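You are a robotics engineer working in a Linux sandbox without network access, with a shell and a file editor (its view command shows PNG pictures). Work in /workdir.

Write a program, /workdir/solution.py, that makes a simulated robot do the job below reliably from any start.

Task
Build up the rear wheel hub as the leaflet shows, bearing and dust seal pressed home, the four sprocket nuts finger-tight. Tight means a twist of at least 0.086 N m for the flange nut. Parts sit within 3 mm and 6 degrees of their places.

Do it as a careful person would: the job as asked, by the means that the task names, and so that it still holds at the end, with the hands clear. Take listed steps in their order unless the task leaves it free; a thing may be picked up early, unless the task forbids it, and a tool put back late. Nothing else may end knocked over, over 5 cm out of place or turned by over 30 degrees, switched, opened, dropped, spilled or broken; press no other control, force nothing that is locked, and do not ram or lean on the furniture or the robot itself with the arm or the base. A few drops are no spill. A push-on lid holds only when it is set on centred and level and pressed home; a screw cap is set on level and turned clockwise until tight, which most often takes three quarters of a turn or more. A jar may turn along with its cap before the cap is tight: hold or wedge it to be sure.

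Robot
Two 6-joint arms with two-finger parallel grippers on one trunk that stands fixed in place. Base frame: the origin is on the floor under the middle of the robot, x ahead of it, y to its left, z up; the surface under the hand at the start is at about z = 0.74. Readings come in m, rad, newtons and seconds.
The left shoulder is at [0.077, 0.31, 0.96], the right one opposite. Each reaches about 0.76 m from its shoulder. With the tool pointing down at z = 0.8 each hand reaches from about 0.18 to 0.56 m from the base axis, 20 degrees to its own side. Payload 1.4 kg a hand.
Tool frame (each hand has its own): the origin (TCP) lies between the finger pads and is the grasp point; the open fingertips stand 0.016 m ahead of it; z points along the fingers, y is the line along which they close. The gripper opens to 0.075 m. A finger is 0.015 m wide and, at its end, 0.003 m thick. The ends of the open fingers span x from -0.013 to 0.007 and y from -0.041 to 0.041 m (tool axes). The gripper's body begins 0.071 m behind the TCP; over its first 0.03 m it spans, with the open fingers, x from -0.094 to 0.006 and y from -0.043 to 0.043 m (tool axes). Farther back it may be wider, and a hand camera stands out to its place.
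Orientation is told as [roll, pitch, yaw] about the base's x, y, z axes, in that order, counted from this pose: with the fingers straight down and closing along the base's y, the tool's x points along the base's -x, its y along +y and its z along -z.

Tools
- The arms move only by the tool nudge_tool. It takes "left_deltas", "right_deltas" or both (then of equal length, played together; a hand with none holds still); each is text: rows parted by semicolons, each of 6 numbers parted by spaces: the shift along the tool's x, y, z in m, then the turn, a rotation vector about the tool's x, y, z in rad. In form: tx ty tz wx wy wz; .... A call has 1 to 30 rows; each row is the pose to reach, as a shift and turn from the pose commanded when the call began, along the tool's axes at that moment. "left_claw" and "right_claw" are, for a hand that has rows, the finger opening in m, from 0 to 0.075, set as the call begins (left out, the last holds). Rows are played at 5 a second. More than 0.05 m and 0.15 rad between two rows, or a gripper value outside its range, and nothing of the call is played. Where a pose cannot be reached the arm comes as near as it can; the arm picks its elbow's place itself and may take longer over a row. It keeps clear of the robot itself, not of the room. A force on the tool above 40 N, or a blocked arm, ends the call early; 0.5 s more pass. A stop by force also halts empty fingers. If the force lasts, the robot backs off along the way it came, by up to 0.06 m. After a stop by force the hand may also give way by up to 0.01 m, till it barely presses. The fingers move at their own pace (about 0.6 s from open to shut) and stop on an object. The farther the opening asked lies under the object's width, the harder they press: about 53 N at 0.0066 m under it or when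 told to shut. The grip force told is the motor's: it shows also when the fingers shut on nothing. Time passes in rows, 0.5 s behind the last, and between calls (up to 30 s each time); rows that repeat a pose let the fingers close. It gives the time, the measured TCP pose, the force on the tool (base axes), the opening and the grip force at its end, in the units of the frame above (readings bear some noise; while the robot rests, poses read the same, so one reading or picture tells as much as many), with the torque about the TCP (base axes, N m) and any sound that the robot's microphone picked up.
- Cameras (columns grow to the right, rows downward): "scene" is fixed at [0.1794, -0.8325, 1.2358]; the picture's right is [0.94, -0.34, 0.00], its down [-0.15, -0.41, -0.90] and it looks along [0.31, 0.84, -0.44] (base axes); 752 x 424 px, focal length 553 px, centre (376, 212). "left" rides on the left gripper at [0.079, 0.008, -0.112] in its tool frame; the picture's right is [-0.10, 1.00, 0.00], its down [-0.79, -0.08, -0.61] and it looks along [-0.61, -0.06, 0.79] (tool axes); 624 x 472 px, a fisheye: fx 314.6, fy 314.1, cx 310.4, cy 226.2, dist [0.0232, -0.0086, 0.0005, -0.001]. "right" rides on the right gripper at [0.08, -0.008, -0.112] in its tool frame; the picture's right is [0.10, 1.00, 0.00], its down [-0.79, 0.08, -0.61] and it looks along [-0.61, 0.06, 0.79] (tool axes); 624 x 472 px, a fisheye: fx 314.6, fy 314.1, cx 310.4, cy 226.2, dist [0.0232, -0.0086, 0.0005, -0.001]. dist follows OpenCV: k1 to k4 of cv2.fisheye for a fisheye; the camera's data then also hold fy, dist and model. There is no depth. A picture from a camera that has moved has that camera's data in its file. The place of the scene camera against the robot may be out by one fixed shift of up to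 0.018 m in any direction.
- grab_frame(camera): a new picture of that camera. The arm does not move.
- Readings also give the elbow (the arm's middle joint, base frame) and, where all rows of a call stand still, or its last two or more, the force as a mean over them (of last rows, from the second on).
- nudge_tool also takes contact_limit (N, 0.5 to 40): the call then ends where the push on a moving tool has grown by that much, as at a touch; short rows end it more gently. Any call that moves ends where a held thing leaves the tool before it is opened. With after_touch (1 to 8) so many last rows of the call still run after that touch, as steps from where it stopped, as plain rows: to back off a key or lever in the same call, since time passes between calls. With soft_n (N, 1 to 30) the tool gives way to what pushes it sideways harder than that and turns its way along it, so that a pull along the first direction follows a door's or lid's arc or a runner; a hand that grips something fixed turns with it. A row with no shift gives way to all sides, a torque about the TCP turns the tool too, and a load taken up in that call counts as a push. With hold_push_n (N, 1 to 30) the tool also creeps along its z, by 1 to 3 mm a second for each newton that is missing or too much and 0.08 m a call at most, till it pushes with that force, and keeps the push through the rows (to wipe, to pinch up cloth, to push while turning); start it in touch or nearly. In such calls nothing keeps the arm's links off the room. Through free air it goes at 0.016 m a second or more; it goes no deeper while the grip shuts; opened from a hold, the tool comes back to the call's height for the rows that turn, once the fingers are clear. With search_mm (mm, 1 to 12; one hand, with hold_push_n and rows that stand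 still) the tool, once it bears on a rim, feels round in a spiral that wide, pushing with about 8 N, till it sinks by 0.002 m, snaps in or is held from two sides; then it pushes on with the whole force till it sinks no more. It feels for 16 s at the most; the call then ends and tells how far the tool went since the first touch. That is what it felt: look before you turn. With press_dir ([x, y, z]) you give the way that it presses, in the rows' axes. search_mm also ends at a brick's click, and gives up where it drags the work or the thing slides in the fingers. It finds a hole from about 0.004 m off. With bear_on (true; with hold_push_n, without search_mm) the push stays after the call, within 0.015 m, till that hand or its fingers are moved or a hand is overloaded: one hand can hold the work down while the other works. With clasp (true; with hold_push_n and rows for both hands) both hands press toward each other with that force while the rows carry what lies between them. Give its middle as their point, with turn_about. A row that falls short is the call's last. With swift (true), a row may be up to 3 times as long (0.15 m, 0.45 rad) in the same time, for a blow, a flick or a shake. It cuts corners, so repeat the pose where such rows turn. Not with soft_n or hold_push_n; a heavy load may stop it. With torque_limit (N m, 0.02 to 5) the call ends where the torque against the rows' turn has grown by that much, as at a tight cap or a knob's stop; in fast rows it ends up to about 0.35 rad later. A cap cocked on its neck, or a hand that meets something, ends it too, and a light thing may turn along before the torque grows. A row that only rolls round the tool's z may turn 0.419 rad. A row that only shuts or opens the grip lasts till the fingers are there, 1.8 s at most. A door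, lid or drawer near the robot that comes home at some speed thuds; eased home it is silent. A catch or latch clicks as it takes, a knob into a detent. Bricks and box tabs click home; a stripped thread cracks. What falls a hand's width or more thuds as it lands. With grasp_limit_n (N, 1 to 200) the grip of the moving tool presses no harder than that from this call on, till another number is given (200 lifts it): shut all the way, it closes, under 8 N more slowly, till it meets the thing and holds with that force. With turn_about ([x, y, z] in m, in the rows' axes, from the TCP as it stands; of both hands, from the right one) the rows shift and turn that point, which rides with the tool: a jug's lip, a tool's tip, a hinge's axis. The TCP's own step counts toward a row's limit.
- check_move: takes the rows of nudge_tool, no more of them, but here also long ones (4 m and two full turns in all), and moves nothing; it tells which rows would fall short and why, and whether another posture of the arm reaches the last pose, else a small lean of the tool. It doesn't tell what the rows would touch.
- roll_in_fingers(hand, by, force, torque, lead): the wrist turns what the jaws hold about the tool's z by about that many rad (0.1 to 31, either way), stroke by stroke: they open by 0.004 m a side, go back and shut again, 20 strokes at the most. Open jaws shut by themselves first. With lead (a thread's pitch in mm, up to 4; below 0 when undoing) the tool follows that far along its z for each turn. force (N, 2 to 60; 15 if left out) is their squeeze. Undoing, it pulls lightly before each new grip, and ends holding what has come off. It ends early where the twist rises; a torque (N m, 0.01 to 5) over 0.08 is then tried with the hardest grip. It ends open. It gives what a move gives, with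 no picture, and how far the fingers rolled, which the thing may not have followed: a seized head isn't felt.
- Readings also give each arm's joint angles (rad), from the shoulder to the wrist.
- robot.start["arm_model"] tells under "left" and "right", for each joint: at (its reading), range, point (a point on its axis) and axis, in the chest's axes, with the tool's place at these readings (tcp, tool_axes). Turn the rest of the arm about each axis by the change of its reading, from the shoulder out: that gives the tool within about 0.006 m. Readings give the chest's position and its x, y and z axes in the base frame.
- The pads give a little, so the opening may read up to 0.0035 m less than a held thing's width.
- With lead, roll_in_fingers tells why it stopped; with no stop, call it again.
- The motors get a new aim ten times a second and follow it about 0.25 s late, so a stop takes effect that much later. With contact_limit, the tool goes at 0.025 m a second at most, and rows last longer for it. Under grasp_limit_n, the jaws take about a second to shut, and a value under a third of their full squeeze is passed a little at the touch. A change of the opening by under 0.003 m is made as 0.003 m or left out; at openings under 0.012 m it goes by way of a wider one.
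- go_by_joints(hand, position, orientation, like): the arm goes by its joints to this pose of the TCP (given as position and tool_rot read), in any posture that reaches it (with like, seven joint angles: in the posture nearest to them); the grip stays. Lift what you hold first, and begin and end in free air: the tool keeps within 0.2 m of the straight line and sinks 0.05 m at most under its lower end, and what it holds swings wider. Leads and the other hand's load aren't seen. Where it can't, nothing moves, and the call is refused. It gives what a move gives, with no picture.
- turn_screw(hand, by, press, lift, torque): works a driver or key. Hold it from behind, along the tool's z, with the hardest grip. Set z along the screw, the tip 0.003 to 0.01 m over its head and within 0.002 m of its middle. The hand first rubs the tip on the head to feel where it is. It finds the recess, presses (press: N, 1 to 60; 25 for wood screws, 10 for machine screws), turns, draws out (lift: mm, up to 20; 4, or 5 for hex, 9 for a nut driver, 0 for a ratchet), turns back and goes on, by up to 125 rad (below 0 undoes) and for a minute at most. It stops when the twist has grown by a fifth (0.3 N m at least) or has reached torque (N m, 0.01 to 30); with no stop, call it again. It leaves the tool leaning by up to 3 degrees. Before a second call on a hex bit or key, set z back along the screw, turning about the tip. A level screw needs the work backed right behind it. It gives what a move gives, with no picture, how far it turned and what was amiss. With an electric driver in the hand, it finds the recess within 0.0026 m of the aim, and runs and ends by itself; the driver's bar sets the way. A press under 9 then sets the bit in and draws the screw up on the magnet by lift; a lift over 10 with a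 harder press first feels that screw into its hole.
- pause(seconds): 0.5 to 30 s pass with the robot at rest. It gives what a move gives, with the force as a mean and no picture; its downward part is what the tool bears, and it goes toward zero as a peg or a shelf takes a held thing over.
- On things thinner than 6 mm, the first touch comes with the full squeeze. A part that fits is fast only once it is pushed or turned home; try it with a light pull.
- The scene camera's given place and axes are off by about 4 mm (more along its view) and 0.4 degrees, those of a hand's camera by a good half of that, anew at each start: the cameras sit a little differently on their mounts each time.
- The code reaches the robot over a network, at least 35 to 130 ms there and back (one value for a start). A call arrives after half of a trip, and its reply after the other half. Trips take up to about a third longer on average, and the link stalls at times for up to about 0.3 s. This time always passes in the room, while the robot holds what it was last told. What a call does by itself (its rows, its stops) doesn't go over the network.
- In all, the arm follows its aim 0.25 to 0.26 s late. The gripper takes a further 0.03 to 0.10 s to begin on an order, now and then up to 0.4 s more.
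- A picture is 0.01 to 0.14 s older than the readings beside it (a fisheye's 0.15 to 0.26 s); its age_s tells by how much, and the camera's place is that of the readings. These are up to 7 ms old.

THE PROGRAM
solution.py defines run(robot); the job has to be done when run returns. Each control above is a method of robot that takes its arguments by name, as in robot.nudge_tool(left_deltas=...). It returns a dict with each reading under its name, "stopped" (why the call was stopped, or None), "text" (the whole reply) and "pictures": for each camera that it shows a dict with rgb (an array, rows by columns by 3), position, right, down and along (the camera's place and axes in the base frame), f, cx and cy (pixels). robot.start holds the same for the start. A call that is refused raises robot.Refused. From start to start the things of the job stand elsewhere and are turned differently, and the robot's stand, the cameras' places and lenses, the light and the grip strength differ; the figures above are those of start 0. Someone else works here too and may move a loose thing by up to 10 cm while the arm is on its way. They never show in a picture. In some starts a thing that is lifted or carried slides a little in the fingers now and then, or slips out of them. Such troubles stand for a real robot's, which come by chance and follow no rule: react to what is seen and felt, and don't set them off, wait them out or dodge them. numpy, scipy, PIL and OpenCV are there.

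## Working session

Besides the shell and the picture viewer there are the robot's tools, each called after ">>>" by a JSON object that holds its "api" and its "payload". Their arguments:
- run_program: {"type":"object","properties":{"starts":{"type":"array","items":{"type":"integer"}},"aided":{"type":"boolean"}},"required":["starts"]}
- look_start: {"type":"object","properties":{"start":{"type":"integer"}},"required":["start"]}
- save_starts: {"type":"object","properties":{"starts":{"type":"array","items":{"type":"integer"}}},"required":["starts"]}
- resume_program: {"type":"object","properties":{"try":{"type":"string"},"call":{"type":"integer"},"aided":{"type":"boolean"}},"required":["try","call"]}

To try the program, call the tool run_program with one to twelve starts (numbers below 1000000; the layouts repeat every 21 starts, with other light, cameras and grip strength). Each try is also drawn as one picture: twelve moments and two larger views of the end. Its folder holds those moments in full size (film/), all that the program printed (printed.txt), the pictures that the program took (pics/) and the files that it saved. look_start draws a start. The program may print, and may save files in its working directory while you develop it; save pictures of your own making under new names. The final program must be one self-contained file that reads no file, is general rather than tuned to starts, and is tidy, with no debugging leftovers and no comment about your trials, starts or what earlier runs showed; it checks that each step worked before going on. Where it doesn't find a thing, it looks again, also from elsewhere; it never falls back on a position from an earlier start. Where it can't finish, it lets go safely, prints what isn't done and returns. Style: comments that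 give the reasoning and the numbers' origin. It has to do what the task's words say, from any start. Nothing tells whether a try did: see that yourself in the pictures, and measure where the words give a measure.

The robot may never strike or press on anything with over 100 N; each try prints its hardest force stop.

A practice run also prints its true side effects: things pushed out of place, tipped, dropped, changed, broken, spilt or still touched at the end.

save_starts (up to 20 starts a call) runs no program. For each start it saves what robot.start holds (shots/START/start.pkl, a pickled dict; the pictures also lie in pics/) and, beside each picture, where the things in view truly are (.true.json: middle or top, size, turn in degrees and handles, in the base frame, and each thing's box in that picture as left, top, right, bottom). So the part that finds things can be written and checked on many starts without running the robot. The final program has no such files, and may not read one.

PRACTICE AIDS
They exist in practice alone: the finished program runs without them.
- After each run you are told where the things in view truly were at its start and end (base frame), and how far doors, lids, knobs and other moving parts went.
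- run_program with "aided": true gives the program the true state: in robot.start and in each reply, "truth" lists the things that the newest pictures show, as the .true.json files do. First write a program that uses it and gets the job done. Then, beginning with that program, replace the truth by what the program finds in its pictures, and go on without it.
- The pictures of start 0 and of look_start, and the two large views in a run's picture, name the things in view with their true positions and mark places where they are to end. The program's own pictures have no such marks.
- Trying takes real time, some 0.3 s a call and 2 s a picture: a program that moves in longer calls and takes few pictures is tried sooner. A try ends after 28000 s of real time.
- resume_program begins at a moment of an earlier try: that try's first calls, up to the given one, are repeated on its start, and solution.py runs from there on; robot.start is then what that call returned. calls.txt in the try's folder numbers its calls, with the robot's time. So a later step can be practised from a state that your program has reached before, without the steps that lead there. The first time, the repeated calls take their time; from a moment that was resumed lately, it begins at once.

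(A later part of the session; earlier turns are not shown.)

```bash
cd /workdir; cat src/a_*.py src/b_*.py
```

```text
"""Builds up the rear wheel hub as its leaflet shows."""
import collections
import functools
import itertools

import cv2
import numpy as np
from scipy.spatial.transform import Rotation

MM = 1e-3
DEG = np.pi / 180
TABLE = 0.74                     # height of the bench; the arms are calibrated against it
UP = np.array([0.0, 0.0, 1.0])
DOWNWARD = np.diag([-1.0, 1.0, -1.0])    # the tool's axes at roll = pitch = yaw = 0


# ---------------------------------------------------------------- poses (4 x 4 matrices)

def rigid(rotation, position=(0, 0, 0)):
    pose = np.eye(4)
    pose[:3, :3], pose[:3, 3] = rotation, position
    return pose


def shift(x=0.0, y=0.0, z=0.0):
    return rigid(np.eye(3), (x, y, z))


def turn(x=0.0, y=0.0, z=0.0):
    return rigid(Rotation.from_rotvec([x, y, z]).as_matrix())


def upright(position, yaw=0.0):
    return shift(*position) @ turn(z=yaw)


def tool_pose(position, yaw, lean=0.0):
    """The fingers point down, swung forward by `lean` toward the heading `yaw`."""
    return upright(position, yaw) @ turn(y=-lean) @ rigid(DOWNWARD)


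def inverse(pose):
    return np.linalg.inv(pose)


def apply(pose, points):
    """Maps points by a pose, or a list of points by each of a stack of poses."""
    return np.asarray(points) @ np.swapaxes(pose[..., :3, :3], -1, -2) + (pose[:3, 3] if pose.ndim == 2 else pose[..., None, :3, 3])


def moved(pose, step):
    """The pose shifted by step[:3] and turned about its own origin by step[3:], in outer axes."""
    return rigid(turn(*step[3:])[:3, :3] @ pose[:3, :3], pose[:3, 3] + step[:3])


def offset(start, end):
    """The step with which `moved` takes start to end; also for stacks of poses."""
    rotation = end[..., :3, :3] @ np.swapaxes(start[..., :3, :3], -1, -2)
    return np.concatenate([end[..., :3, 3] - start[..., :3, 3], Rotation.from_matrix(rotation).as_rotvec()], -1)


def heading(vector):
    return np.arctan2(vector[..., 1], vector[..., 0])


def yaw_of(pose):
    return heading(pose[..., :3, 0])


def levelled(pose, z):
    return upright((*pose[:2, 3], z), yaw_of(pose))


def tilt_of(pose):
    return np.arccos(np.clip(pose[2, 2], -1, 1))


def wrapped(angle, period=2 * np.pi):
    return (angle + period / 2) % period - period / 2


def length(vector):
    return np.linalg.norm(vector, axis=-1)


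def dot(first, second):
    return (first * second).sum(axis=-1)


def spread(across, up, tilt, yaw):
    """Standard deviations of a pose, from millimetres and degrees."""
    return np.array([across * MM, across * MM, up * MM, tilt * DEG, tilt * DEG, yaw * DEG])


# ---------------------------------------------------------------- shapes
# Dimensions are in millimetres, measured on the parts; z counts from a part's foot.

def arc(radius, z, start=0.0, end=2 * np.pi, at=(0, 0)):
    """Points about 2 mm apart on a level arc, each with the step to the next one."""
    count = max(int(abs(end - start) * max(radius / 2, 3.5)), 2)
    angle = start + (end - start) * (np.arange(count) + 0.5) / count
    cos, sin, pace = np.cos(angle), np.sin(angle), radius * (end - start) / count
    return np.c_[at[0] + radius * cos, at[1] + radius * sin, np.full(count, z), -sin * pace, cos * pace, 0 * cos]


def line(start, end):
    start, run = np.array(start, float), np.subtract(end, start)
    count = max(int(length(run) / 1.5), 2)
    return np.c_[start + run * (np.arange(count)[:, None] + 0.5) / count, np.tile(run / count, (count, 1))]


def mirrored(*edges):
    edges = np.vstack(edges)
    return np.vstack([edges, edges * [1, -1, 1, 1, -1, 1]])


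def repeated(times, *edges):
    edges = np.vstack(edges).reshape(-1, 3)
    return np.vstack([apply(turn(z=2 * np.pi * k / times), edges).reshape(-1, 6) for k in range(times)])


def within(value, low, high):
    # The margin keeps an edge from being hidden by the faces that meet in it.
    return (value > low + 0.25) & (value < high - 0.25)


def rings(x, y, z, *sections):
    """Whether points lie in any of the rings (inner radius, outer radius, bottom, top)."""
    radius = np.hypot(x, y)
    return np.any([within(radius, a, b) & within(z, c, d) for a, b, c, d in sections], axis=0)


def folded(x, y):
    """Maps a shape with the symmetry of a square onto its first eighth."""
    return np.maximum(abs(x), abs(y)), np.minimum(abs(x), abs(y))


class Shape:
    """Sharp edges, upright cylinders (x, y, radius, bottom, top) and a test for `inside`."""

    def __init__(self, edges, solid, barrels=()):
        self.edges, self.solid, self.barrels = np.vstack(edges) * MM, solid, barrels
        self.radius = length(self.edges[:, :2]).max()
        self.height = self.edges[:, 2].max()

    def contains(self, points):
        return self.solid(*np.moveaxis(points / MM, -1, 0))

    def outline(self, eye):
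        """The sharp edges and, as seen from `eye`, the flanks of the cylinders."""
        edges = [self.edges]
        for x, y, radius, low, high in self.barrels:
            toward = eye[:2] / MM - (x, y)
            half = np.arccos(min(radius / length(toward), 1))
            for angle in heading(toward) + np.array([-half, half]):
                foot = x + radius * np.cos(angle), y + radius * np.sin(angle)
                edges.append(line((*foot, low), (*foot, high)) * MM)
        return np.vstack(edges)


def fingers(opening):
    """Both fingers in the tool's frame: wedges with a straight front and a slanting back."""
    half = opening / MM / 2
    corners = [(6, half + 2.9, 16), (6, half + 7.64, -10.7), (6, half + 15.2, -29)]
    edges = mirrored(line(*corners[:2]), line(*corners[1:]), line((-6.45, half, 16), (-37.3, half + 1.33, -19)),
                     line((4, half, 16), (-5.5, half, 16)), line((6, half + 0.5, 16), (6, half + 2, 16)))
    return Shape([edges], lambda x, y, z: np.zeros(x.shape, bool))


def hand(opening):
    """The fingers and the rail above them, a little oversize, as something that hides other things."""
    def solid(x, y, z):
        rise, out = 16 - z, abs(y) - opening / MM / 2
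        thick = np.maximum(3.9 + 0.18 * rise, -2.4 + 0.42 * rise)
        finger = (rise > -0.7) & (x < 6.8) & (x > -7.5 - 0.95 * rise) & (out > -0.7) & (out < thick)
        return finger | ((rise > 56) & (x < 7) & (abs(y) < 65))
    return Shape([line((0, 0, -60), (0, 0, 16))], solid)


def hub_solid(x, y, z):
    rib = (folded(x, y)[1] < 2.35) & rings(x, y, z, (19, 60, 0, 59.1))
    return rib | rings(x, y, z, (56.3, 60.5, 0, 62), (10, 60, 0, 37.8), (57, 72, 46.5, 50.3), (57, 72, 4, 8),
                       (18.9, 24, 0, 61.5), (10, 24, 0, 49.7))


HUB = Shape([arc(72, 50.3), arc(72, 46.5), arc(60.5, 62), arc(56.3, 62), arc(56.3, 37.8),
             arc(24, 61.5), arc(18.9, 61.5), arc(18.9, 49.7), arc(10, 49.7),
             repeated(4, mirrored(line((27, 2.6, 59.1), (54, 2.6, 59.1))))], hub_solid)

STUD = 45 / np.sqrt(2)
STUDS = [(STUD, STUD), (-STUD, STUD), (-STUD, -STUD), (STUD, -STUD)]


def carrier_solid(x, y, z):
    stud = rings(abs(x) - STUD, abs(y) - STUD, z, (-1, 4, 19, 40))
    return stud | rings(x, y, z, (5.9, 58, 18, 23.8), (20.1, 25.8, 19, 36.6), (5.9, 25, 19, 29.1))


CARRIER = Shape([arc(57.9, 23.8), arc(57.9, 18), arc(25.8, 36.6), arc(20.1, 36.6), arc(20.1, 29.1), arc(5.9, 29.1),
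                 repeated(4, arc(2.9, 41, at=STUDS[0]))], carrier_solid, [(*at, 3.95, 24.5, 39.5) for at in STUDS])


def sprocket_solid(x, y, z):
    x, y = folded(x, y)
    return rings(x, y, z, (26.4, 71, 0, 6)) & (np.hypot(x - 50, y) > 9.1) & (np.hypot(x - STUD, y - STUD) > 4.6)


SPROCKET = Shape([edge for z in (0, 6) for edge in (
    arc(26.4, z), repeated(4, arc(4.4, z, at=STUDS[0]), arc(8.9, z, at=(50, 0))))], sprocket_solid)

# The carrier with the sprocket on it, whose holes show the turn when nuts hide the studs.
CROWN = Shape([CARRIER.edges / MM, arc(26.4, 30.3), repeated(4, arc(8.9, 30.3, at=(50, 0)))],
              lambda x, y, z: carrier_solid(x, y, z) | sprocket_solid(x, y, z - 24.3), CARRIER.barrels)


POCKET = 37.5                    # from the hub's axis to the middle of a damper in its pocket


def damper_shape():
    """Two lobes on a thin bridge, curved about the axis of the hub that they fit; x runs through the slot."""
    inner, outer, slot, end, top = 24.5, 55.5, 4.5, 3.0, 22
    span = {r: (np.arcsin(slot / r), np.pi / 4 - np.arcsin(end / r)) for r in (inner, outer)}
    corner = lambda r, k, z: (r * np.cos(span[r][k]), r * np.sin(span[r][k]), z)
    edges = [line(corner(inner, 0, top), corner(outer, 0, top))]
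    for z in (0, top):
        edges += [arc(inner, z, *span[inner]), arc(outer, z, *span[outer]), line(corner(inner, 1, z), corner(outer, 1, z))]
    edges += [line(corner(r, k, 3), corner(r, k, top)) for r in span for k in (0, 1)]

    def solid(x, y, z):
        x = x + POCKET
        return rings(x, y, z, (inner, outer, 0, top)) & ((x - abs(y)) / np.sqrt(2) > end + 0.3) & ((abs(y) > slot + 0.3) | (z < 2))
    return Shape([mirrored(*edges) - [POCKET, 0, 0, 0, 0, 0]], solid)


def bush(inner, outer, top, *marks):
    """A plain ring; `marks` are the radii of further circles on its top."""
    return Shape([arc(r, z) for r in (inner, outer) for z in (0, top)] + [arc(r, top) for r in marks],
                 lambda x, y, z: rings(x, y, z, (inner, outer, 0, top)), [(0, 0, outer, 0, top)])


def nut_solid(x, y, z):
    flat = np.hypot(x, y) * np.cos(wrapped(np.arctan2(y, x), np.pi / 3))
    return ((flat < 6.25) & rings(x, y, z, (4.1, 9, 0, 12))) | rings(x, y, z, (4.1, 8.6, 0, 1.2))


DAMPER = damper_shape()
TUBE = bush(5.85, 9.45, 33.6)
BEARING = bush(5.85, 18.3, 12, 8.95, 15.25)
SEAL = bush(11.85, 19.7, 6.5)
COLLAR = bush(5.95, 11.2, 22)
NUT = Shape([arc(4.1, 12), arc(8.6, 0.5), repeated(6, line((6.5, -3, 12), (6.5, 3, 12)), line((6.5, 3.75, 3), (6.5, 3.75, 11)))], nut_solid)
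```

```bash
cd /workdir; cat src/c_*.py src/d_*.py
```

```text
# ---------------------------------------------------------------- pictures and the fitting of shapes to them

SIGHT_STEPS = np.r_[np.arange(1.2, 20, 1.0), np.arange(20, 130, 2.0)] * MM


def camera_pose(picture):
    left, _, right = np.linalg.svd(np.c_[picture["right"], picture["down"], picture["along"]])
    return rigid(left @ right, picture["position"])


class Fit:
    """Where a shape was found, what the picture alone tells of that, and how well its edges matched."""

    def __init__(self, pose, weight, match, extent):
        self.pose, self.weight, self.match, self.extent = pose, weight, match, extent


class View:
    """A picture of a hand's fisheye camera, taken at the joint readings `joints`."""

    def __init__(self, picture, arm, joints, opening):
        self.rgb, self.arm, self.joints, self.opening = picture["rgb"], arm, joints, opening
        self.focal = np.array([picture["f"], picture["fy"]])
        self.centre = np.array([picture["cx"], picture["cy"]])
        self.bend = np.r_[np.asarray(picture["dist"])[::-1], 1]
        self.image = cv2.GaussianBlur(self.rgb.astype(np.float32), (0, 0), 0.6)
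        self.locate()

    def locate(self):
        """Takes up the arm's newest calibration."""
        self.tool = self.arm.true_pose(self.joints)
        self.camera = self.tool @ self.arm.mount()
        self.eye, self.to_camera = self.camera[:3, 3], inverse(self.camera)

    def grain(self):
        """The picture's gradients as complex numbers, squared so that they don't tell which side is the brighter."""
        blurred = cv2.GaussianBlur(self.image, (0, 0), 1.2)
        slope = (cv2.Sobel(blurred, -1, 1, 0) + 1j * cv2.Sobel(blurred, -1, 0, 1)) / 8
        slope = np.take_along_axis(slope, abs(slope).argmax(axis=2)[..., None], 2)[..., 0]
        return (slope ** 2 / (abs(slope) ** 2 + 4)).astype(np.complex64)

    def colours(self):
        """Masks of the materials. Tones are logarithms counted from the bench's wood, which cancels light and cast."""
        red, green, blue = np.moveaxis(np.log(self.image + 4), -1, 0)
        tone, warmth = np.dstack([red - green, blue - green, green]), (red - blue) * (green > 3.5)
        red, blue, light = np.moveaxis(tone - np.median(tone[warmth >= 0.75 * np.percentile(warmth, 85)], axis=0), -1, 0)
        plain = (blue - red > 0.22) & (red > -0.45)
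        return {"wood": (abs(red) < 0.07) & (abs(blue) < 0.09), "plain": plain,
                "black": plain & (light < -0.25), "grey": plain & (light > -0.45),
                "brass": (blue < -0.1) & (blue + red < -0.15) & (red > -0.3), "red": red > 0.35, "green": red < -0.45}

    def past_hand(self):
        """A mask of the pixels that show something else than the hand and the lens's dark corners."""
        rows, columns = self.rgb.shape[:2]
        pixels = np.stack(np.meshgrid(np.arange(4, columns, 8), np.arange(4, rows, 8)), -1)
        blind = self.behind_hand(self.eye + self.rays(pixels.reshape(-1, 2))).reshape(pixels.shape[:2])
        blind |= length((pixels - self.centre) / self.focal) > 1.05
        return cv2.resize(cv2.dilate(np.uint8(blind), np.ones((3, 3))), (columns, rows), interpolation=cv2.INTER_NEAREST) == 0

    def project(self, points):
        points = apply(self.to_camera, points)
        aside = length(points[..., :2]) + 1e-12
        angle = np.arctan2(aside, points[..., 2])
        scale = angle * np.polyval(self.bend, np.minimum(angle, 1.5) ** 2) / aside
        return points[..., :2] * scale[..., None] * self.focal + self.centre

    def rays(self, pixels):
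        flat = (pixels - self.centre) / self.focal
        angle = bent = length(flat) + 1e-12
        for _ in range(4):
            angle = bent / np.polyval(self.bend, angle ** 2)
        rays = np.concatenate([flat * (np.sin(angle) / bent)[..., None], np.cos(angle)[..., None]], -1)
        return rays @ self.camera[:3, :3].T

    def in_frame(self, pixels, margin=5):
        return np.all((pixels > margin) & (pixels < np.array(self.rgb.shape[1::-1]) - 1 - margin), axis=-1)

    def hidden(self, points, things):
        """Which points lie behind any of the (shape, pose) pairs."""
        toward = self.eye - points
        sight = points[:, None] + (toward / length(toward)[:, None])[:, None] * SIGHT_STEPS[:, None]
        hidden = np.zeros(len(points), bool)
        for shape, pose in things:
            hidden |= shape.contains(apply(inverse(pose), sight)).any(axis=1)
        return hidden

    def behind_hand(self, points):
        toward = self.eye - points
        # The hand lies between 0.06 and 0.2 m from its camera.
        ranges = np.minimum(np.arange(0.06, 0.2, 1.5 * MM), length(toward)[:, None] - MM)
        sight = self.eye - (toward / length(toward)[:, None])[:, None] * ranges[..., None]
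        return hand(self.opening).contains(apply(inverse(self.tool), sight)).any(axis=1)

    def seen_edges(self, shape, pose, others, past_hand=True):
        """The shape's edges, in its own frame, that nothing hides."""
        edges = shape.outline(apply(inverse(pose), self.eye))
        edges = edges[self.in_frame(self.project(apply(pose, edges[:, :3])))]
        points = apply(pose, edges[:, :3])
        hidden = self.hidden(points, [(shape, pose), *others])
        return edges[~(hidden | self.behind_hand(points))] if past_hand else edges[~hidden]

    def trace(self, edges, pose):
        """Points, pixels, the unit normals there and the pixels that each point stands for."""
        points = apply(pose, edges[:, :3])
        pixels = self.project(points)
        along = self.project(points + edges[:, 3:] @ pose[:3, :3].T * 0.1) - pixels
        extent = length(along) + 1e-9
        return points, pixels, along[:, ::-1] * [-1, 1] / extent[:, None], extent * 10

    def nearest_edges(self, pixels, normals, reach):
        """How far along each normal the likeliest step in colour lies, and its contrast."""
        steps = np.arange(-reach - 1, reach + 1.01, 0.5)
        colours = 0
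        for aside in (-1, 0, 1):
            spots = (pixels + aside * normals[:, ::-1] * [-1, 1])[:, None] + normals[:, None] * steps[:, None]
            colours = colours + cv2.remap(self.image, spots.astype(np.float32), None, cv2.INTER_CUBIC) / 3
        slope = length(colours[:, 2:] - colours[:, :-2])
        before, here, after, steps = slope[:, :-2], slope[:, 1:-1], slope[:, 2:], steps[2:-2]
        merit = np.where((here >= before) & (here > after), np.sqrt(here) * np.exp(-(steps / reach) ** 2), 0)
        best = np.arange(len(merit)), merit.argmax(axis=1)
        peak = 0.25 * (before[best] - after[best]) / np.minimum(before[best] - 2 * here[best] + after[best], -1e-6)
        brightness = colours[:, 2:-2][best].mean(axis=1)
        return steps[best[1]] + np.clip(peak, -0.5, 0.5), (merit[best] > 0) * here[best] / (3 + 0.03 * brightness)

    def fit(self, shape, guess, doubt, others=(), reach=4, past_hand=True):
        """Moves the shape from `guess` (standard deviations `doubt`) until its edges lie on the picture's."""
        pose, prior = guess, np.diag(1 / doubt ** 2)
        reaches = [r for r in (12, 9, 7, 5, 4, 3) if r <= reach] + [2.5, 2, 2, 1.5, 1.5]
        for count, reach in enumerate(reaches):
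            if count in (0, len(reaches) - 3):
                edges = self.seen_edges(shape, pose, others, past_hand)
            if len(edges) < 8:
                return Fit(guess, np.zeros((6, 6)), 0.0, 0.0)
            points, pixels, normals, extent = self.trace(edges, pose)
            miss, contrast = self.nearest_edges(pixels, normals, reach)
            slopes = np.stack([((self.project(points + 1e-5 * axis) - pixels) * normals).sum(1) for axis in np.eye(3)], 1) / 1e-5
            jacobian = np.c_[slopes, np.cross(points - pose[:3, 3], slopes)]
            # An edge is good to a quarter of a pixel over stretches of 15 pixels: about one unit of weight a pixel.
            weights = extent * np.minimum(contrast, 1) / (1 + (miss / (0.3 * reach)) ** 2) * min(1, (2 / reach) ** 2)
            weight, pull = jacobian.T @ (jacobian * weights[:, None]), jacobian.T @ (weights * miss)
            # Blur and chamfers blunt a part's apparent size by some 0.15 mm, and so the range that follows from it.
            ray = np.r_[pose[:3, 3] - self.eye, 0, 0, 0] * 0.15 * MM / shape.radius
            keep = np.eye(6) - np.outer(weight @ ray, ray) / (1 + ray @ weight @ ray)
            weight, pull = keep @ weight, keep @ pull
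            pose = moved(pose, np.linalg.solve(weight + prior, pull - prior @ offset(guess, pose)))
        hits = np.minimum(contrast, 1) * np.exp(-(miss / 0.8) ** 2)
        return Fit(pose, weight, np.average(hits, weights=extent), extent.sum())

    def slide(self, shape, pose, radius, others=(), past_hand=True):
        """The pose swung about the camera, by up to `radius` pixels, to where its edges match best."""
        edges = self.seen_edges(shape, pose, others, past_hand)
        if len(edges) < 8:
            return pose
        points, pixels, normals, extent = self.trace(edges, pose)
        field, score = np.pad(self.grain, radius), 0
        for (u, v), normal, size in zip(np.round(pixels).astype(int), normals, extent):
            score = score + size * (field[v:v + 2 * radius + 1, u:u + 2 * radius + 1] * complex(normal[0], -normal[1]) ** 2).real
        best = np.array(np.unravel_index(score.argmax(), score.shape)[::-1]) - radius
        ray = points.mean(axis=0) - self.eye
        slopes = [self.project(self.eye + ray + 1e-5 * np.cross(axis, ray)) - self.project(self.eye + ray) for axis in np.eye(3)]
        swing = np.linalg.pinv(np.transpose(slopes) / 1e-5, rcond=1e-3) @ best
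        return shift(*self.eye) @ turn(*swing) @ shift(*-self.eye) @ pose


# ---------------------------------------------------------------- the arms

SHOULDERS = {"left": np.array([0.06, 0.3, 0.96]), "right": np.array([0.06, -0.3, 0.96])}
# From the arm's model: shoulder offset, upper arm, forearm (across, along), wrist, and the TCP
# along and beside the roll axis.
SHOULDER, UPPER, FORE, WRIST, REACH, ASIDE = 0.02, 0.264, (0.06, 0.245), 0.074, 0.1663, 0.044
FORE_LENGTH, FORE_ANGLE = np.hypot(*FORE), np.arctan2(*FORE)
LIMITS = np.array([[-1.7, -0.6, FORE_ANGLE + 0.25, -1.5, -1.2, -2.0], [1.7, 1.9, 2.6, 1.5, 1.2, 2.0]])
STIFFNESS = np.array([80.0, 80.0, 80.0, 10.0, 10.0, 10.0])
# What may be amiss with an arm, as standard deviations: the zero of each joint, the sag of
# three joints, the place and the tilt of its foot, and the camera's seat (shift, turn).
ERROR_SIZES = np.r_[np.array([1.5, 1.5, 1.5, 4, 2, 4, 0.4, 0.4, 0.6]) * DEG, [12 * MM] * 3, [0.7 * DEG] * 2,
                    np.array([1.5, 1.5, 3.5]) * MM, [0.25 * DEG] * 3]


def forward(joints):
    """The TCP's pose, from the shoulder, for one set of joint angles or a stack of them."""
    swing, upper, elbow, pitch, side, roll = np.moveaxis(joints, -1, 0)
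    fore, wrist = upper + elbow - FORE_ANGLE, upper + elbow + pitch
    out = SHOULDER + UPPER * np.sin(upper) + FORE_LENGTH * np.sin(fore) + WRIST * np.sin(wrist)
    up = UPPER * np.cos(upper) + FORE_LENGTH * np.cos(fore) + WRIST * np.cos(wrist)
    axes = (Rotation.from_euler("ZYX", np.stack([swing, wrist, side], -1)) * Rotation.from_rotvec(roll[..., None] * UP)).as_matrix()
    pose = np.zeros(axes.shape[:-2] + (4, 4))
    pose[..., :3, :3], pose[..., 3, 3] = axes, 1
    pose[..., :3, 3] = np.stack([out * np.cos(swing), out * np.sin(swing), up], -1) + axes @ [ASIDE, 0, REACH]
    return pose


def backward(pose):
    """The joint angles, elbow up, for a pose from the shoulder; a stretched arm if it is too far."""
    x, z = pose[..., :3, 0], pose[..., :3, 2]
    wrist = pose[..., :3, 3] - ASIDE * x - REACH * z
    swing = heading(wrist)
    ahead = np.stack([np.cos(swing), np.sin(swing), 0 * swing], -1)
    slope = np.arctan2(dot(z, ahead), z[..., 2]) % (2 * np.pi)
    out, up = dot(wrist, ahead) - SHOULDER - WRIST * np.sin(slope), wrist[..., 2] - WRIST * np.cos(slope)
    bend = np.arccos(np.clip((out ** 2 + up ** 2 - UPPER ** 2 - FORE_LENGTH ** 2) / (2 * UPPER * FORE_LENGTH), -1, 1))
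    upper = np.arctan2(out, up) - np.arctan2(FORE_LENGTH * np.sin(bend), UPPER + FORE_LENGTH * np.cos(bend))
    level = np.cos(slope)[..., None] * ahead - np.sin(slope)[..., None] * UP
    side, roll = np.arcsin(dot(z, np.cross(ahead, UP))), np.arctan2(dot(np.cross(level, x), z), dot(level, x))
    return np.stack([swing, upper, bend + FORE_ANGLE, slope - upper - bend - FORE_ANGLE, side, roll], -1)


def joint_errors(joints, errors):
    """What the joints truly have over their readings: their zeros, and a sag with the links' weight."""
    upper, fore, wrist = np.moveaxis(np.sin(np.cumsum(joints[..., 1:4], -1) - [0, FORE_ANGLE, 0]), -1, 0)
    elbow, none = fore + 0.4 * wrist, 0 * wrist
    return errors[:6] + np.stack([none, errors[6] * (1.5 * upper + elbow), errors[7] * elbow, errors[8] * wrist, none, none], -1)


def jacobian(joints):
    return offset(forward(joints), forward(joints + 1e-5 * np.eye(6))).T / 1e-5


class Arm:
    """One arm with its camera. Poses are true ones; joint angles are as the motors read them."""

    def __init__(self, robot, side, readings):
        self.robot, self.side, self.readings = robot, side, readings
        self.errors = np.zeros(len(ERROR_SIZES))
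        self.given_mount = inverse(self.read_pose()) @ camera_pose(robot.start["pictures"][side])
        self.aim, self.adrift, self.snapped = self.joints(), True, False

    # -- what the arm reads, and where it truly is

    def read_pose(self):
        axes = Rotation.from_euler("xyz", self.readings[self.side + "_tool_rot"]).as_matrix() @ DOWNWARD
        return rigid(axes, self.readings[self.side + "_position"])

    def joints(self, read=None):
        return backward(shift(*-SHOULDERS[self.side]) @ (self.read_pose() if read is None else read))

    def opening(self):
        return self.readings[self.side + "_grip_width"]

    def foot(self, errors):
        return shift(*SHOULDERS[self.side] + errors[9:12]) @ turn(*errors[12:14])

    def mount(self, errors=None):
        errors = self.errors if errors is None else errors
        return self.given_mount @ shift(*errors[14:17]) @ turn(*errors[17:20])

    def true_pose(self, joints, errors=None):
        errors = self.errors if errors is None else errors
        return self.foot(errors) @ forward(joints + joint_errors(joints, errors))

    def pose(self):
        return self.true_pose(self.joints())

    def solve(self, pose):
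        true = backward(inverse(self.foot(self.errors)) @ pose)
        return true - joint_errors(true - self.errors[:6], self.errors)

    def slack(self, pose):
        """How many radians the tightest joint has to spare at this pose; below 0 it is out of reach."""
        joints = self.solve(pose)
        # The elbow has to stay bent both as it is read and as it truly is.
        least = LIMITS[0] + [0, 0, max(-self.errors[2], 0), 0, 0, 0]
        return np.minimum(joints - least, LIMITS[1] - joints).min(axis=-1)

    # -- moving

    def play(self, path, claw=None, **options):
        """Commands a list of joint angles, one a row. Returns why the call stopped early, if it did."""
        for first in range(0, len(path), 30):
            rows = np.array(path[first:first + 30])
            steps = offset(np.eye(4), inverse(forward(self.aim)) @ forward(rows))
            options[self.side + "_deltas"] = "; ".join(" ".join(f"{value:.5f}" for value in step) for step in steps)
            if claw is not None:
                options[self.side + "_claw"] = float(np.clip(claw, 0, 0.075))
            reply = self.robot.nudge_tool(**options)
            self.readings.update(reply)
            self.snapped |= "snap" in reply["text"]
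            self.adrift |= bool(reply["stopped"]) or "out of reach" in reply["text"]
            self.aim = self.joints() if "the measured one" in reply["text"] else rows[-1]
            if reply["stopped"]:
                return reply["stopped"]
        return None

    def anchor(self):
        """Rows count from the commanded pose, which is unsure after a stop. In free air, this sets it anew."""
        pose, joints = shift(*SHOULDERS[self.side]) @ forward(self.aim), self.readings[self.side + "_joint angles"]
        angles = Rotation.from_matrix(pose[:3, :3] @ DOWNWARD).as_euler("xyz")
        self.readings.update(self.robot.go_by_joints(hand=self.side, position=pose[:3, 3].tolist(), orientation=angles.tolist(), like=list(joints)))
        self.adrift = False

    def rows_to(self, joints, pace=35 * MM, start=None):
        """Even steps of the joints, short enough for the limits of a row (0.05 m, 0.15 rad)."""
        start = self.aim if start is None else start
        for count in itertools.count(1):
            path = np.linspace(start, joints, count + 1)
            poses = forward(path)
            steps = offset(poses[:-1], poses[1:])
            if length(steps[:, :3]).max() <= pace and length(steps[:, 3:]).max() <= 0.14:
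                return list(path[1:])

    def look(self):
        picture = self.robot.grab_frame(camera=self.side)["pictures"][self.side]
        return View(picture, self, self.joints(camera_pose(picture) @ inverse(self.given_mount)), self.opening())


class Calibration:
    """Finds both arms' errors from pictures of their own fingers and of parts that stand on the bench."""

    def __init__(self, arms):
        self.arms, self.sightings, self.finger_sightings, self.landmarks = arms, [], [], {}

    @staticmethod
    def whitener(fit, floor):
        """Scales a pose's residual to unit variance; `floor` is what the model itself leaves unexplained."""
        return np.linalg.inv(np.linalg.cholesky(np.linalg.inv(fit.weight + np.diag(1 / spread(300, 300, 90, 90) ** 2)) + np.diag(floor ** 2)))

    def add(self, view, fit, part):
        self.landmarks.setdefault(part, np.r_[fit.pose[:2, 3], yaw_of(fit.pose)])
        self.sightings.append((view.arm, view.joints, view.to_camera @ fit.pose, self.whitener(fit, spread(0.7, 0.7, 0.15, 0.15)), part))

    def add_fingers(self, view):
        shape = fingers(view.opening)
        fit = view.fit(shape, view.slide(shape, view.tool, 12, past_hand=False), spread(4, 4, 0.3, 0.3), reach=5, past_hand=False)
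        if fit.match > 0.6:
            self.finger_sightings.append((view.arm, view.tool, view.to_camera @ fit.pose, self.whitener(fit, spread(0.1, 0.1, 0.05, 0.05))))

    def residuals(self, values):
        count = len(ERROR_SIZES)
        poses = {part: upright((x, y, TABLE), yaw) for part, (x, y, yaw) in zip(self.landmarks, values[len(self.arms) * count:].reshape(-1, 3))}
        blocks = []
        for index, arm in enumerate(self.arms):
            errors = values[index * count:(index + 1) * count]
            mount = arm.mount(errors)
            blocks += [white @ offset(tool, tool @ mount @ seen) for who, tool, seen, white in self.finger_sightings if who is arm]
            own = [sighting[1:] for sighting in self.sightings if sighting[0] is arm]
            if own:
                joints, seen, white, parts = zip(*own)
                miss = offset(np.array([poses[part] for part in parts]), arm.true_pose(np.array(joints), errors) @ mount @ np.array(seen))
                miss[:, 5] = wrapped(miss[:, 5], np.pi / 2)
                blocks += list(np.einsum("nij,nj->ni", white, miss))
        return np.array(blocks)

    def solve(self):
        values = np.concatenate([arm.errors for arm in self.arms] + list(self.landmarks.values()))
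        prior = np.r_[np.tile(1 / ERROR_SIZES ** 2, len(self.arms)), np.zeros(3 * len(self.landmarks))]
        for count in range(4):
            miss = self.residuals(values)
            slopes = np.stack([(self.residuals(values + step) - miss).ravel() for step in 1e-6 * np.eye(len(values))], 1) / 1e-6
            # Once the estimate is near, a sighting that disagrees with the rest counts for less.
            weights = np.repeat(1 / (1 + (miss ** 2).sum(axis=1) / 25 * (count > 0)), 6)
            values = values - np.linalg.solve(slopes.T @ (slopes * weights[:, None]) + np.diag(prior + 1),
                                              slopes.T @ (weights * miss.ravel()) + prior * values)
        for arm in self.arms:
            arm.errors, values = np.split(values, [len(ERROR_SIZES)])
        for part, (x, y, yaw) in zip(list(self.landmarks), values.reshape(-1, 3)):
            self.landmarks[part], part.pose = np.array([x, y, yaw]), upright((x, y, TABLE), yaw)
        return (miss ** 2).sum(axis=1)
```

```bash
cd /workdir; cat src/e_*.py
```

```text
# ---------------------------------------------------------------- the kinds of parts

ALL_TURNS = np.array([turn(z=yaw) for yaw in np.arange(24) * 15 * DEG])
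TIPS = 16 * MM                   # from the TCP to the fingertips


def round_grips(radius, z, width, angles, at=0):
    """Grips (x, y, height of the fingertips, yaw, width) that close along a radius of a circle about (at, 0)."""
    return [(at + radius * np.cos(a), radius * np.sin(a), z, a + side * np.pi / 2, width) for a in angles for side in (-1, 1)]


class Kind:
    """A sort of part. It looks alike in `turns` places round its axis (0: in all), and `discs` (x, y, radius, top) cover it."""

    def __init__(self, name, shape, colour, grips, count=1, turns=0, discs=None, rough=(), weight=0.3, rest=0, squeeze=200):
        self.name, self.shape, self.colour, self.count, self.turns = name, shape, colour, count, turns
        self.grips, self.rough, self.weight, self.rest, self.squeeze = grips, list(rough), weight, rest * MM, squeeze
        self.discs = np.array(discs or [(0, 0, shape.radius / MM, shape.height / MM)]) * MM
        self.radius = (length(self.discs[:, :2]) + self.discs[:, 2]).max()
        self.hull = np.vstack([arc(radius, z, at=(x, y))[::3, :3] * MM for x, y, radius, top in self.discs / MM for z in (0, top)])

    def yaws(self):
        """The turns to start a fit from: so close that the part's rim moves by 7 mm from one to the next."""
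        return np.arange(0, 2 * np.pi / self.turns - 0.01, min(7 * MM / self.radius, 20 * DEG)) if self.turns else [0.0]

    def likenesses(self):
        """The turns that leave the part as it is."""
        return ALL_TURNS[::len(ALL_TURNS) // self.turns if self.turns else 1]

    def doubt(self):
        """How far a part that stands on the bench may be from where it was last seen; the rack may tilt its sprocket."""
        return spread(5, 3, 3, 6) if self.rest else spread(5, 1.5, 0.4, 8)

    @functools.cache
    def grasps(self, rough):
        """The tool's poses in the part's frame, with the width and the lean of each."""
        poses, widths, leans = [], [], []
        for (x, y, z, yaw, width), lean in itertools.product(self.grips + self.rough * rough, np.arange(0, 0.92, 0.07)):
            # The more the fingers lean, the more it is their front corner, 6 mm off the axis, that grips and that is lowest.
            corner = 5.4 * np.sin(lean)
            tips = tool_pose(np.array([x, y, z + (6 - corner) * np.sin(lean)]) * MM, yaw, lean)
            poses.append(tips @ shift(x=-corner * MM, z=-TIPS))
            widths.append(width * MM)
            leans.append(lean)
        return np.array(poses), np.array(widths), np.array(leans)


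ROUND, HALF_ROUND, QUARTERS = np.arange(36) * 10 * DEG, np.arange(18) * 10 * DEG, np.arange(4) * 90 * DEG
# The hub is drawn along by its wall, clear of the ribs and above the flange.
HUBS = Kind("hub", HUB, "grey", round_grips(58.4, 54, 4.2, np.add.outer(QUARTERS, np.arange(25, 66, 10) * DEG).ravel()),
            turns=4, discs=[(0, 0, 72, 50.3), (0, 0, 60.5, 62)], weight=0)
CARRIERS = Kind("carrier", CARRIER, "grey", round_grips(0, 27, 51.6, QUARTERS[:2]), turns=4,
                discs=[(0, 0, 58, 24), (0, 0, 49, 41)], weight=4.7)
# The sprocket is wider than the fingers open, so they take it between bore and rim. It lies on a rack.
SPROCKETS = Kind("sprocket", SPROCKET, "black", round_grips(49.7, 1, 47, ROUND), turns=4, discs=[(0, 0, 74, 6)], weight=6.2, rest=9)
# A damper is taken across one lobe; where that is out of reach, askew or from corner to corner.
DAMPERS = Kind("damper", DAMPER, "black", round_grips(40, 15, 31, (-0.41, 0.41), -POCKET), count=4, turns=1,
               discs=[(1, 17.5, 21, 22), (1, -17.5, 21, 22)],
               rough=[(x, y, 12, yaw + skew, width) for x, y, _, yaw, width in round_grips(40, 0, 31, (-0.5, -0.3, 0.3, 0.5), -POCKET)
                      for skew in (-0.15, 0, 0.15)] + [(-7.5, side * 10.3, 12, side * 67 * DEG + yaw, 58) for side in (-1, 1) for yaw in QUARTERS[1::2]])
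BEARINGS = Kind("bearing", BEARING, "red", round_grips(0, 5.5, 36.6, HALF_ROUND))
# The seal is soft; held by its wall it stays round.
SEALS = Kind("seal", SEAL, "green", round_grips(16, 2.5, 8, ROUND), squeeze=12)
TUBES = Kind("tube", TUBE, "black", round_grips(0, 21, 18.9, HALF_ROUND))
COLLARS = Kind("collar", COLLAR, "plain", round_grips(0, 12, 22.4, HALF_ROUND))
NUTS = Kind("nut", NUT, "brass", round_grips(0, 4.5, 13, np.arange(3) * np.pi / 3), count=4, turns=6)
# Large parts come first, so that no small one is made out in a piece of a large one.
KINDS = [HUBS, CARRIERS, SPROCKETS, DAMPERS, BEARINGS, SEALS, TUBES, COLLARS, NUTS]


class Part:
    def __init__(self, kind, pose):
        self.kind, self.shape, self.pose, self.level, self.fitted = kind, kind.shape, pose, TABLE, False

    def discs(self):
        """Rows of x, y, radius and the height of the top, on the bench."""
        tops = apply(self.pose, self.kind.discs[:, [0, 1, 3]])
        return np.c_[tops[:, :2], self.kind.discs[:, 2], tops[:, 2]]



# ---------------------------------------------------------------- the bench and what lies on it

CELL = 2.5 * MM
GRID = np.stack(np.meshgrid(np.arange(0.2, 0.96, CELL), np.arange(-0.7, 0.7, CELL), indexing="ij"), -1)
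SURE, DOUBTFUL = 0.6, 0.4         # shares of a shape's edges that match: on bare wood about 0.2 do


def disc(radius):
    return cv2.getStructuringElement(cv2.MORPH_ELLIPSE, (2 * round(radius / CELL) + 1,) * 2)


def lookup(chart, points):
    cells = np.clip(np.round((points[..., :2] - GRID[0, 0]) / CELL).astype(int), 0, np.array(chart.shape) - 1)
    return chart[cells[..., 0], cells[..., 1]]


def largest_patch(mask):
    """The convex hull of a mask's largest patch."""
    count, patches, sizes, _ = cv2.connectedComponentsWithStats(mask)
    hull = np.zeros_like(mask)
    if count > 1:
        cv2.fillConvexPoly(hull, cv2.convexHull(cv2.findNonZero(np.uint8(patches == 1 + sizes[1:, -1].argmax()))), 1)
    return hull


def stencil(kind, yaw):
    """Weights that count the cells under a part for it and those just round it against it."""
    half = round(kind.radius / CELL) + 5
    inside = np.zeros((2 * half + 1,) * 2, np.uint8)
    corners = np.round(apply(turn(z=yaw), kind.hull)[:, 1::-1] / CELL * 16).astype(np.int32) + 16 * half
    cv2.fillConvexPoly(inside, cv2.convexHull(corners), 1, shift=4)
    inside, around = cv2.erode(inside, disc(CELL)), cv2.dilate(inside, disc(4 * CELL)) - inside
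    return inside / inside.sum() - 0.7 * around / around.sum()


class Bench:
    def __init__(self):
        self.parts = []
        self.hints = []                              # places where something was seen that may be a missing part
        self.margin = np.ones(GRID.shape[:2])        # how far each cell lies inside the bench's free top
        # The leaflet's ends in y and its foot as a polynomial in y. Until it is seen, it is taken to be near and wide.
        self.leaflet = -1.0, 1.0, [0.0, 0.62]

    def all(self, kind):
        return [part for part in self.parts if part.kind is kind]

    def missing(self):
        return [kind for kind in KINDS if len(self.all(kind)) < kind.count]

    def around(self, pose, *but):
        """The parts, as (shape, pose), that are near enough to hide something at this pose."""
        return [(part.shape, part.pose) for part in self.parts
                if part not in but and length(part.pose[:2, 3] - pose[:2, 3]) < part.kind.radius + 0.1]

    def votes(self, views, colour, z, farthest):
        """For each cell at height z: how many views show it in this colour, and how many show it at all."""
        shown, seen = np.zeros((2, *GRID.shape[:2]), np.float32)
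        for view in views:
            unexplained = np.uint8(view.past_hand)
            for part in self.parts:
                cv2.fillConvexPoly(unexplained, cv2.convexHull(np.int32(np.round(view.project(apply(part.pose, part.kind.hull))))), 0)
            unexplained = cv2.erode(unexplained, np.ones((7, 7)))
            pixels = np.float32(view.project(np.dstack([GRID, np.full(GRID.shape[:2], z)])))
            near = length(GRID - view.eye[:2]) < farthest
            shown += near * cv2.remap(unexplained * view.colours[colour], pixels, None, cv2.INTER_NEAREST)
            seen += near * cv2.remap(unexplained, pixels, None, cv2.INTER_NEAREST)
        return shown, seen

    def best_views(self, views, kind, pose, *but):
        """The views that show most of a part at this pose, the best first."""
        whole, shown = [], []
        for view in views:
            if view.in_frame(view.project(pose[:3, 3])):
                extents = [view.trace(edges, pose)[3].sum() for edges in (
                    view.seen_edges(kind.shape, pose, self.around(pose, *but)), view.seen_edges(kind.shape, pose, (), past_hand=False))]
                if extents[0] > 0.6 * extents[1]:
                    shown.append((extents[0], view))
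        return [view for _, view in sorted(shown, key=lambda pair: -pair[0])]

    def refine(self, view, shape, guess, doubt, pixels, *but, yaws=(0,), reach=5):
        """The best fit of a shape within so many pixels of `guess`, from a start at each of these further turns."""
        others, fits = self.around(guess, *but), []
        for yaw in yaws:
            start = guess @ turn(z=yaw)
            # The slide gives a direction; the range follows from the level that the part stands on.
            ray = view.slide(shape, start, pixels, others)[:3, 3] - view.eye
            start = rigid(start[:3, :3], view.eye + ray * (guess[2, 3] - view.eye[2]) / ray[2])
            fits.append(view.fit(shape, start, doubt, others, reach))
        return max(fits, key=lambda fit: fit.match)

    def patches(self, views, kind):
        """Where a patch of this kind's colour and size stands out, as (score, pose), the likeliest first."""
        level = TABLE + kind.rest
        shown, seen = self.votes(views, kind.colour, level + kind.shape.height / 2, 0.45)
        # Floor and leaflet are grey and black too: along their borders nothing stands out.
        share = np.where(self.margin > 0, shown / (seen + 0.3), kind.colour in ("plain", "grey", "black"))
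        yaws = kind.yaws()[::2] if kind.turns == 1 else [0.0]
        scores = np.array([cv2.filter2D(share, -1, stencil(kind, yaw)) for yaw in yaws])
        scores *= (self.margin > 0) & (self.gaps(GRID) > 0.5 * kind.discs[0, 2])
        while scores.max() > 0.28:
            index, *cell = np.unravel_index(scores.argmax(), scores.shape)
            yield scores.max(), upright((*GRID[tuple(cell)], level), yaws[index])
            scores *= length(GRID - GRID[tuple(cell)]) > max(kind.radius, 0.02)

    def search(self, views):
        """Adds the missing parts that these views show."""
        self.hints = []
        for kind in self.missing():
            yaws = np.add.outer([0, np.pi], [-0.2, 0, 0.2]).ravel() if kind.turns == 1 else kind.yaws()
            for score, guess in itertools.islice(self.patches(views, kind), 6 if kind.radius > 0.03 else 20):
                fits = [self.refine(view, kind.shape, guess, kind.doubt(), 12, yaws=yaws) for view in self.best_views(views, kind, guess)[:2]]
                best = max(fits, key=lambda fit: fit.match, default=None)
                if best and best.match > SURE and self.gaps(best.pose[:2, 3]) > 0.5 * kind.discs[0, 2]:
                    self.parts.append(Part(kind, best.pose))
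                elif lookup(self.margin, guess[:2, 3]) > 0.015:
                    self.hints.append((score, kind, guess[:2, 3]))
                if kind not in self.missing():
                    break

    def resight(self, view, part, pixels):
        """Takes a loose part's place from this view. Returns how well it matched there."""
        guess = part.pose if part.kind.rest else levelled(part.pose, part.level)
        fit = self.refine(view, part.shape, guess, part.kind.doubt(), pixels, part)
        if fit.match > DOUBTFUL:
            part.pose = fit.pose if part.kind.rest else levelled(fit.pose, fit.pose[2, 3])
        return fit.match

    def lose(self, part):
        self.parts.remove(part)
        self.hints.append((2.0, part.kind, part.pose[:2, 3]))

    def review(self, view, *but):
        """Checks the loose parts near the hand, and strikes out those that are no longer where they were."""
        for part in [part for part in self.parts if not part.fitted and part not in but]:
            if length(part.pose[:2, 3] - view.tool[:2, 3]) < 0.1 + part.kind.radius and self.best_views([view], part.kind, part.pose, part):
                if self.resight(view, part, 12) < DOUBTFUL - 0.07:
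                    self.lose(part)

    def discs(self, *but):
        return np.vstack([np.zeros((0, 4))] + [part.discs() for part in self.parts if part not in but])

    def gaps(self, places, *but):
        """How far these places lie from the nearest part."""
        return functools.reduce(np.minimum, (length(places[..., :2] - (x, y)) - radius for x, y, radius, _ in self.discs(*but)), 1.0)

    def chart(self, views):
        """Finds the bench's top from where the views show wood, and on it the leaflet from where they show paper."""
        wood, seen = self.votes(views, "wood", TABLE, 0.6)
        paper, _ = self.votes(views, "grey", TABLE, 0.6)
        top = largest_patch(cv2.erode(np.uint8(wood > 0.6 * seen), disc(CELL)))
        paper = top * (paper > 0.5 * seen) * (wood < 0.15 * seen)
        for operation, radius in ((cv2.MORPH_CLOSE, 0.005), (cv2.MORPH_OPEN, 0.015), (cv2.MORPH_CLOSE, 0.04)):
            paper = cv2.morphologyEx(paper, operation, disc(radius))
        paper = largest_patch(paper)
        if paper.any():
            # Of the leaning leaflet only the foot is seen where it is.
            columns = np.flatnonzero(paper.any(axis=0))
            x, y = GRID[paper.argmax(axis=0)[columns], columns].T
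            foot = np.polyfit(y[len(y) // 5:-len(y) // 5], x[len(y) // 5:-len(y) // 5], 1)
            ends = y[x < np.polyval(foot, y) + 0.03]
            self.leaflet = ends.min(), ends.max(), foot
        self.margin = np.minimum(cv2.distanceTransform(top, cv2.DIST_L2, 5) * CELL,
                                 self.off_leaflet(np.dstack([GRID, np.full(top.shape, TABLE)])))

    def off_leaflet(self, points):
        """How far points are from the leaflet. It leans back by some 30 degrees; 24 are allowed for."""
        right, left, foot = self.leaflet
        x, y, z = np.moveaxis(points, -1, 0)
        return np.maximum(np.maximum(right - y, y - left), 0.91 * (np.polyval(foot, y) + 0.45 * (z - TABLE) - x)) - 4 * MM

    def clearance(self, points, *but):
        """For each set of points: how near it comes to the leaflet or a part."""
        least = self.off_leaflet(points).min(axis=-1)
        for x, y, radius, top in self.discs(*but):
            least = np.minimum(least, np.maximum(length(points[..., :2] - (x, y)) - radius, points[..., 2] - top).min(axis=-1))
        return least

    def skyline(self):
        """The height of the highest part; that of the hub, if it is yet to be found."""
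        return max(TABLE + HUB.height, self.discs()[:, 3].max(initial=0))
```

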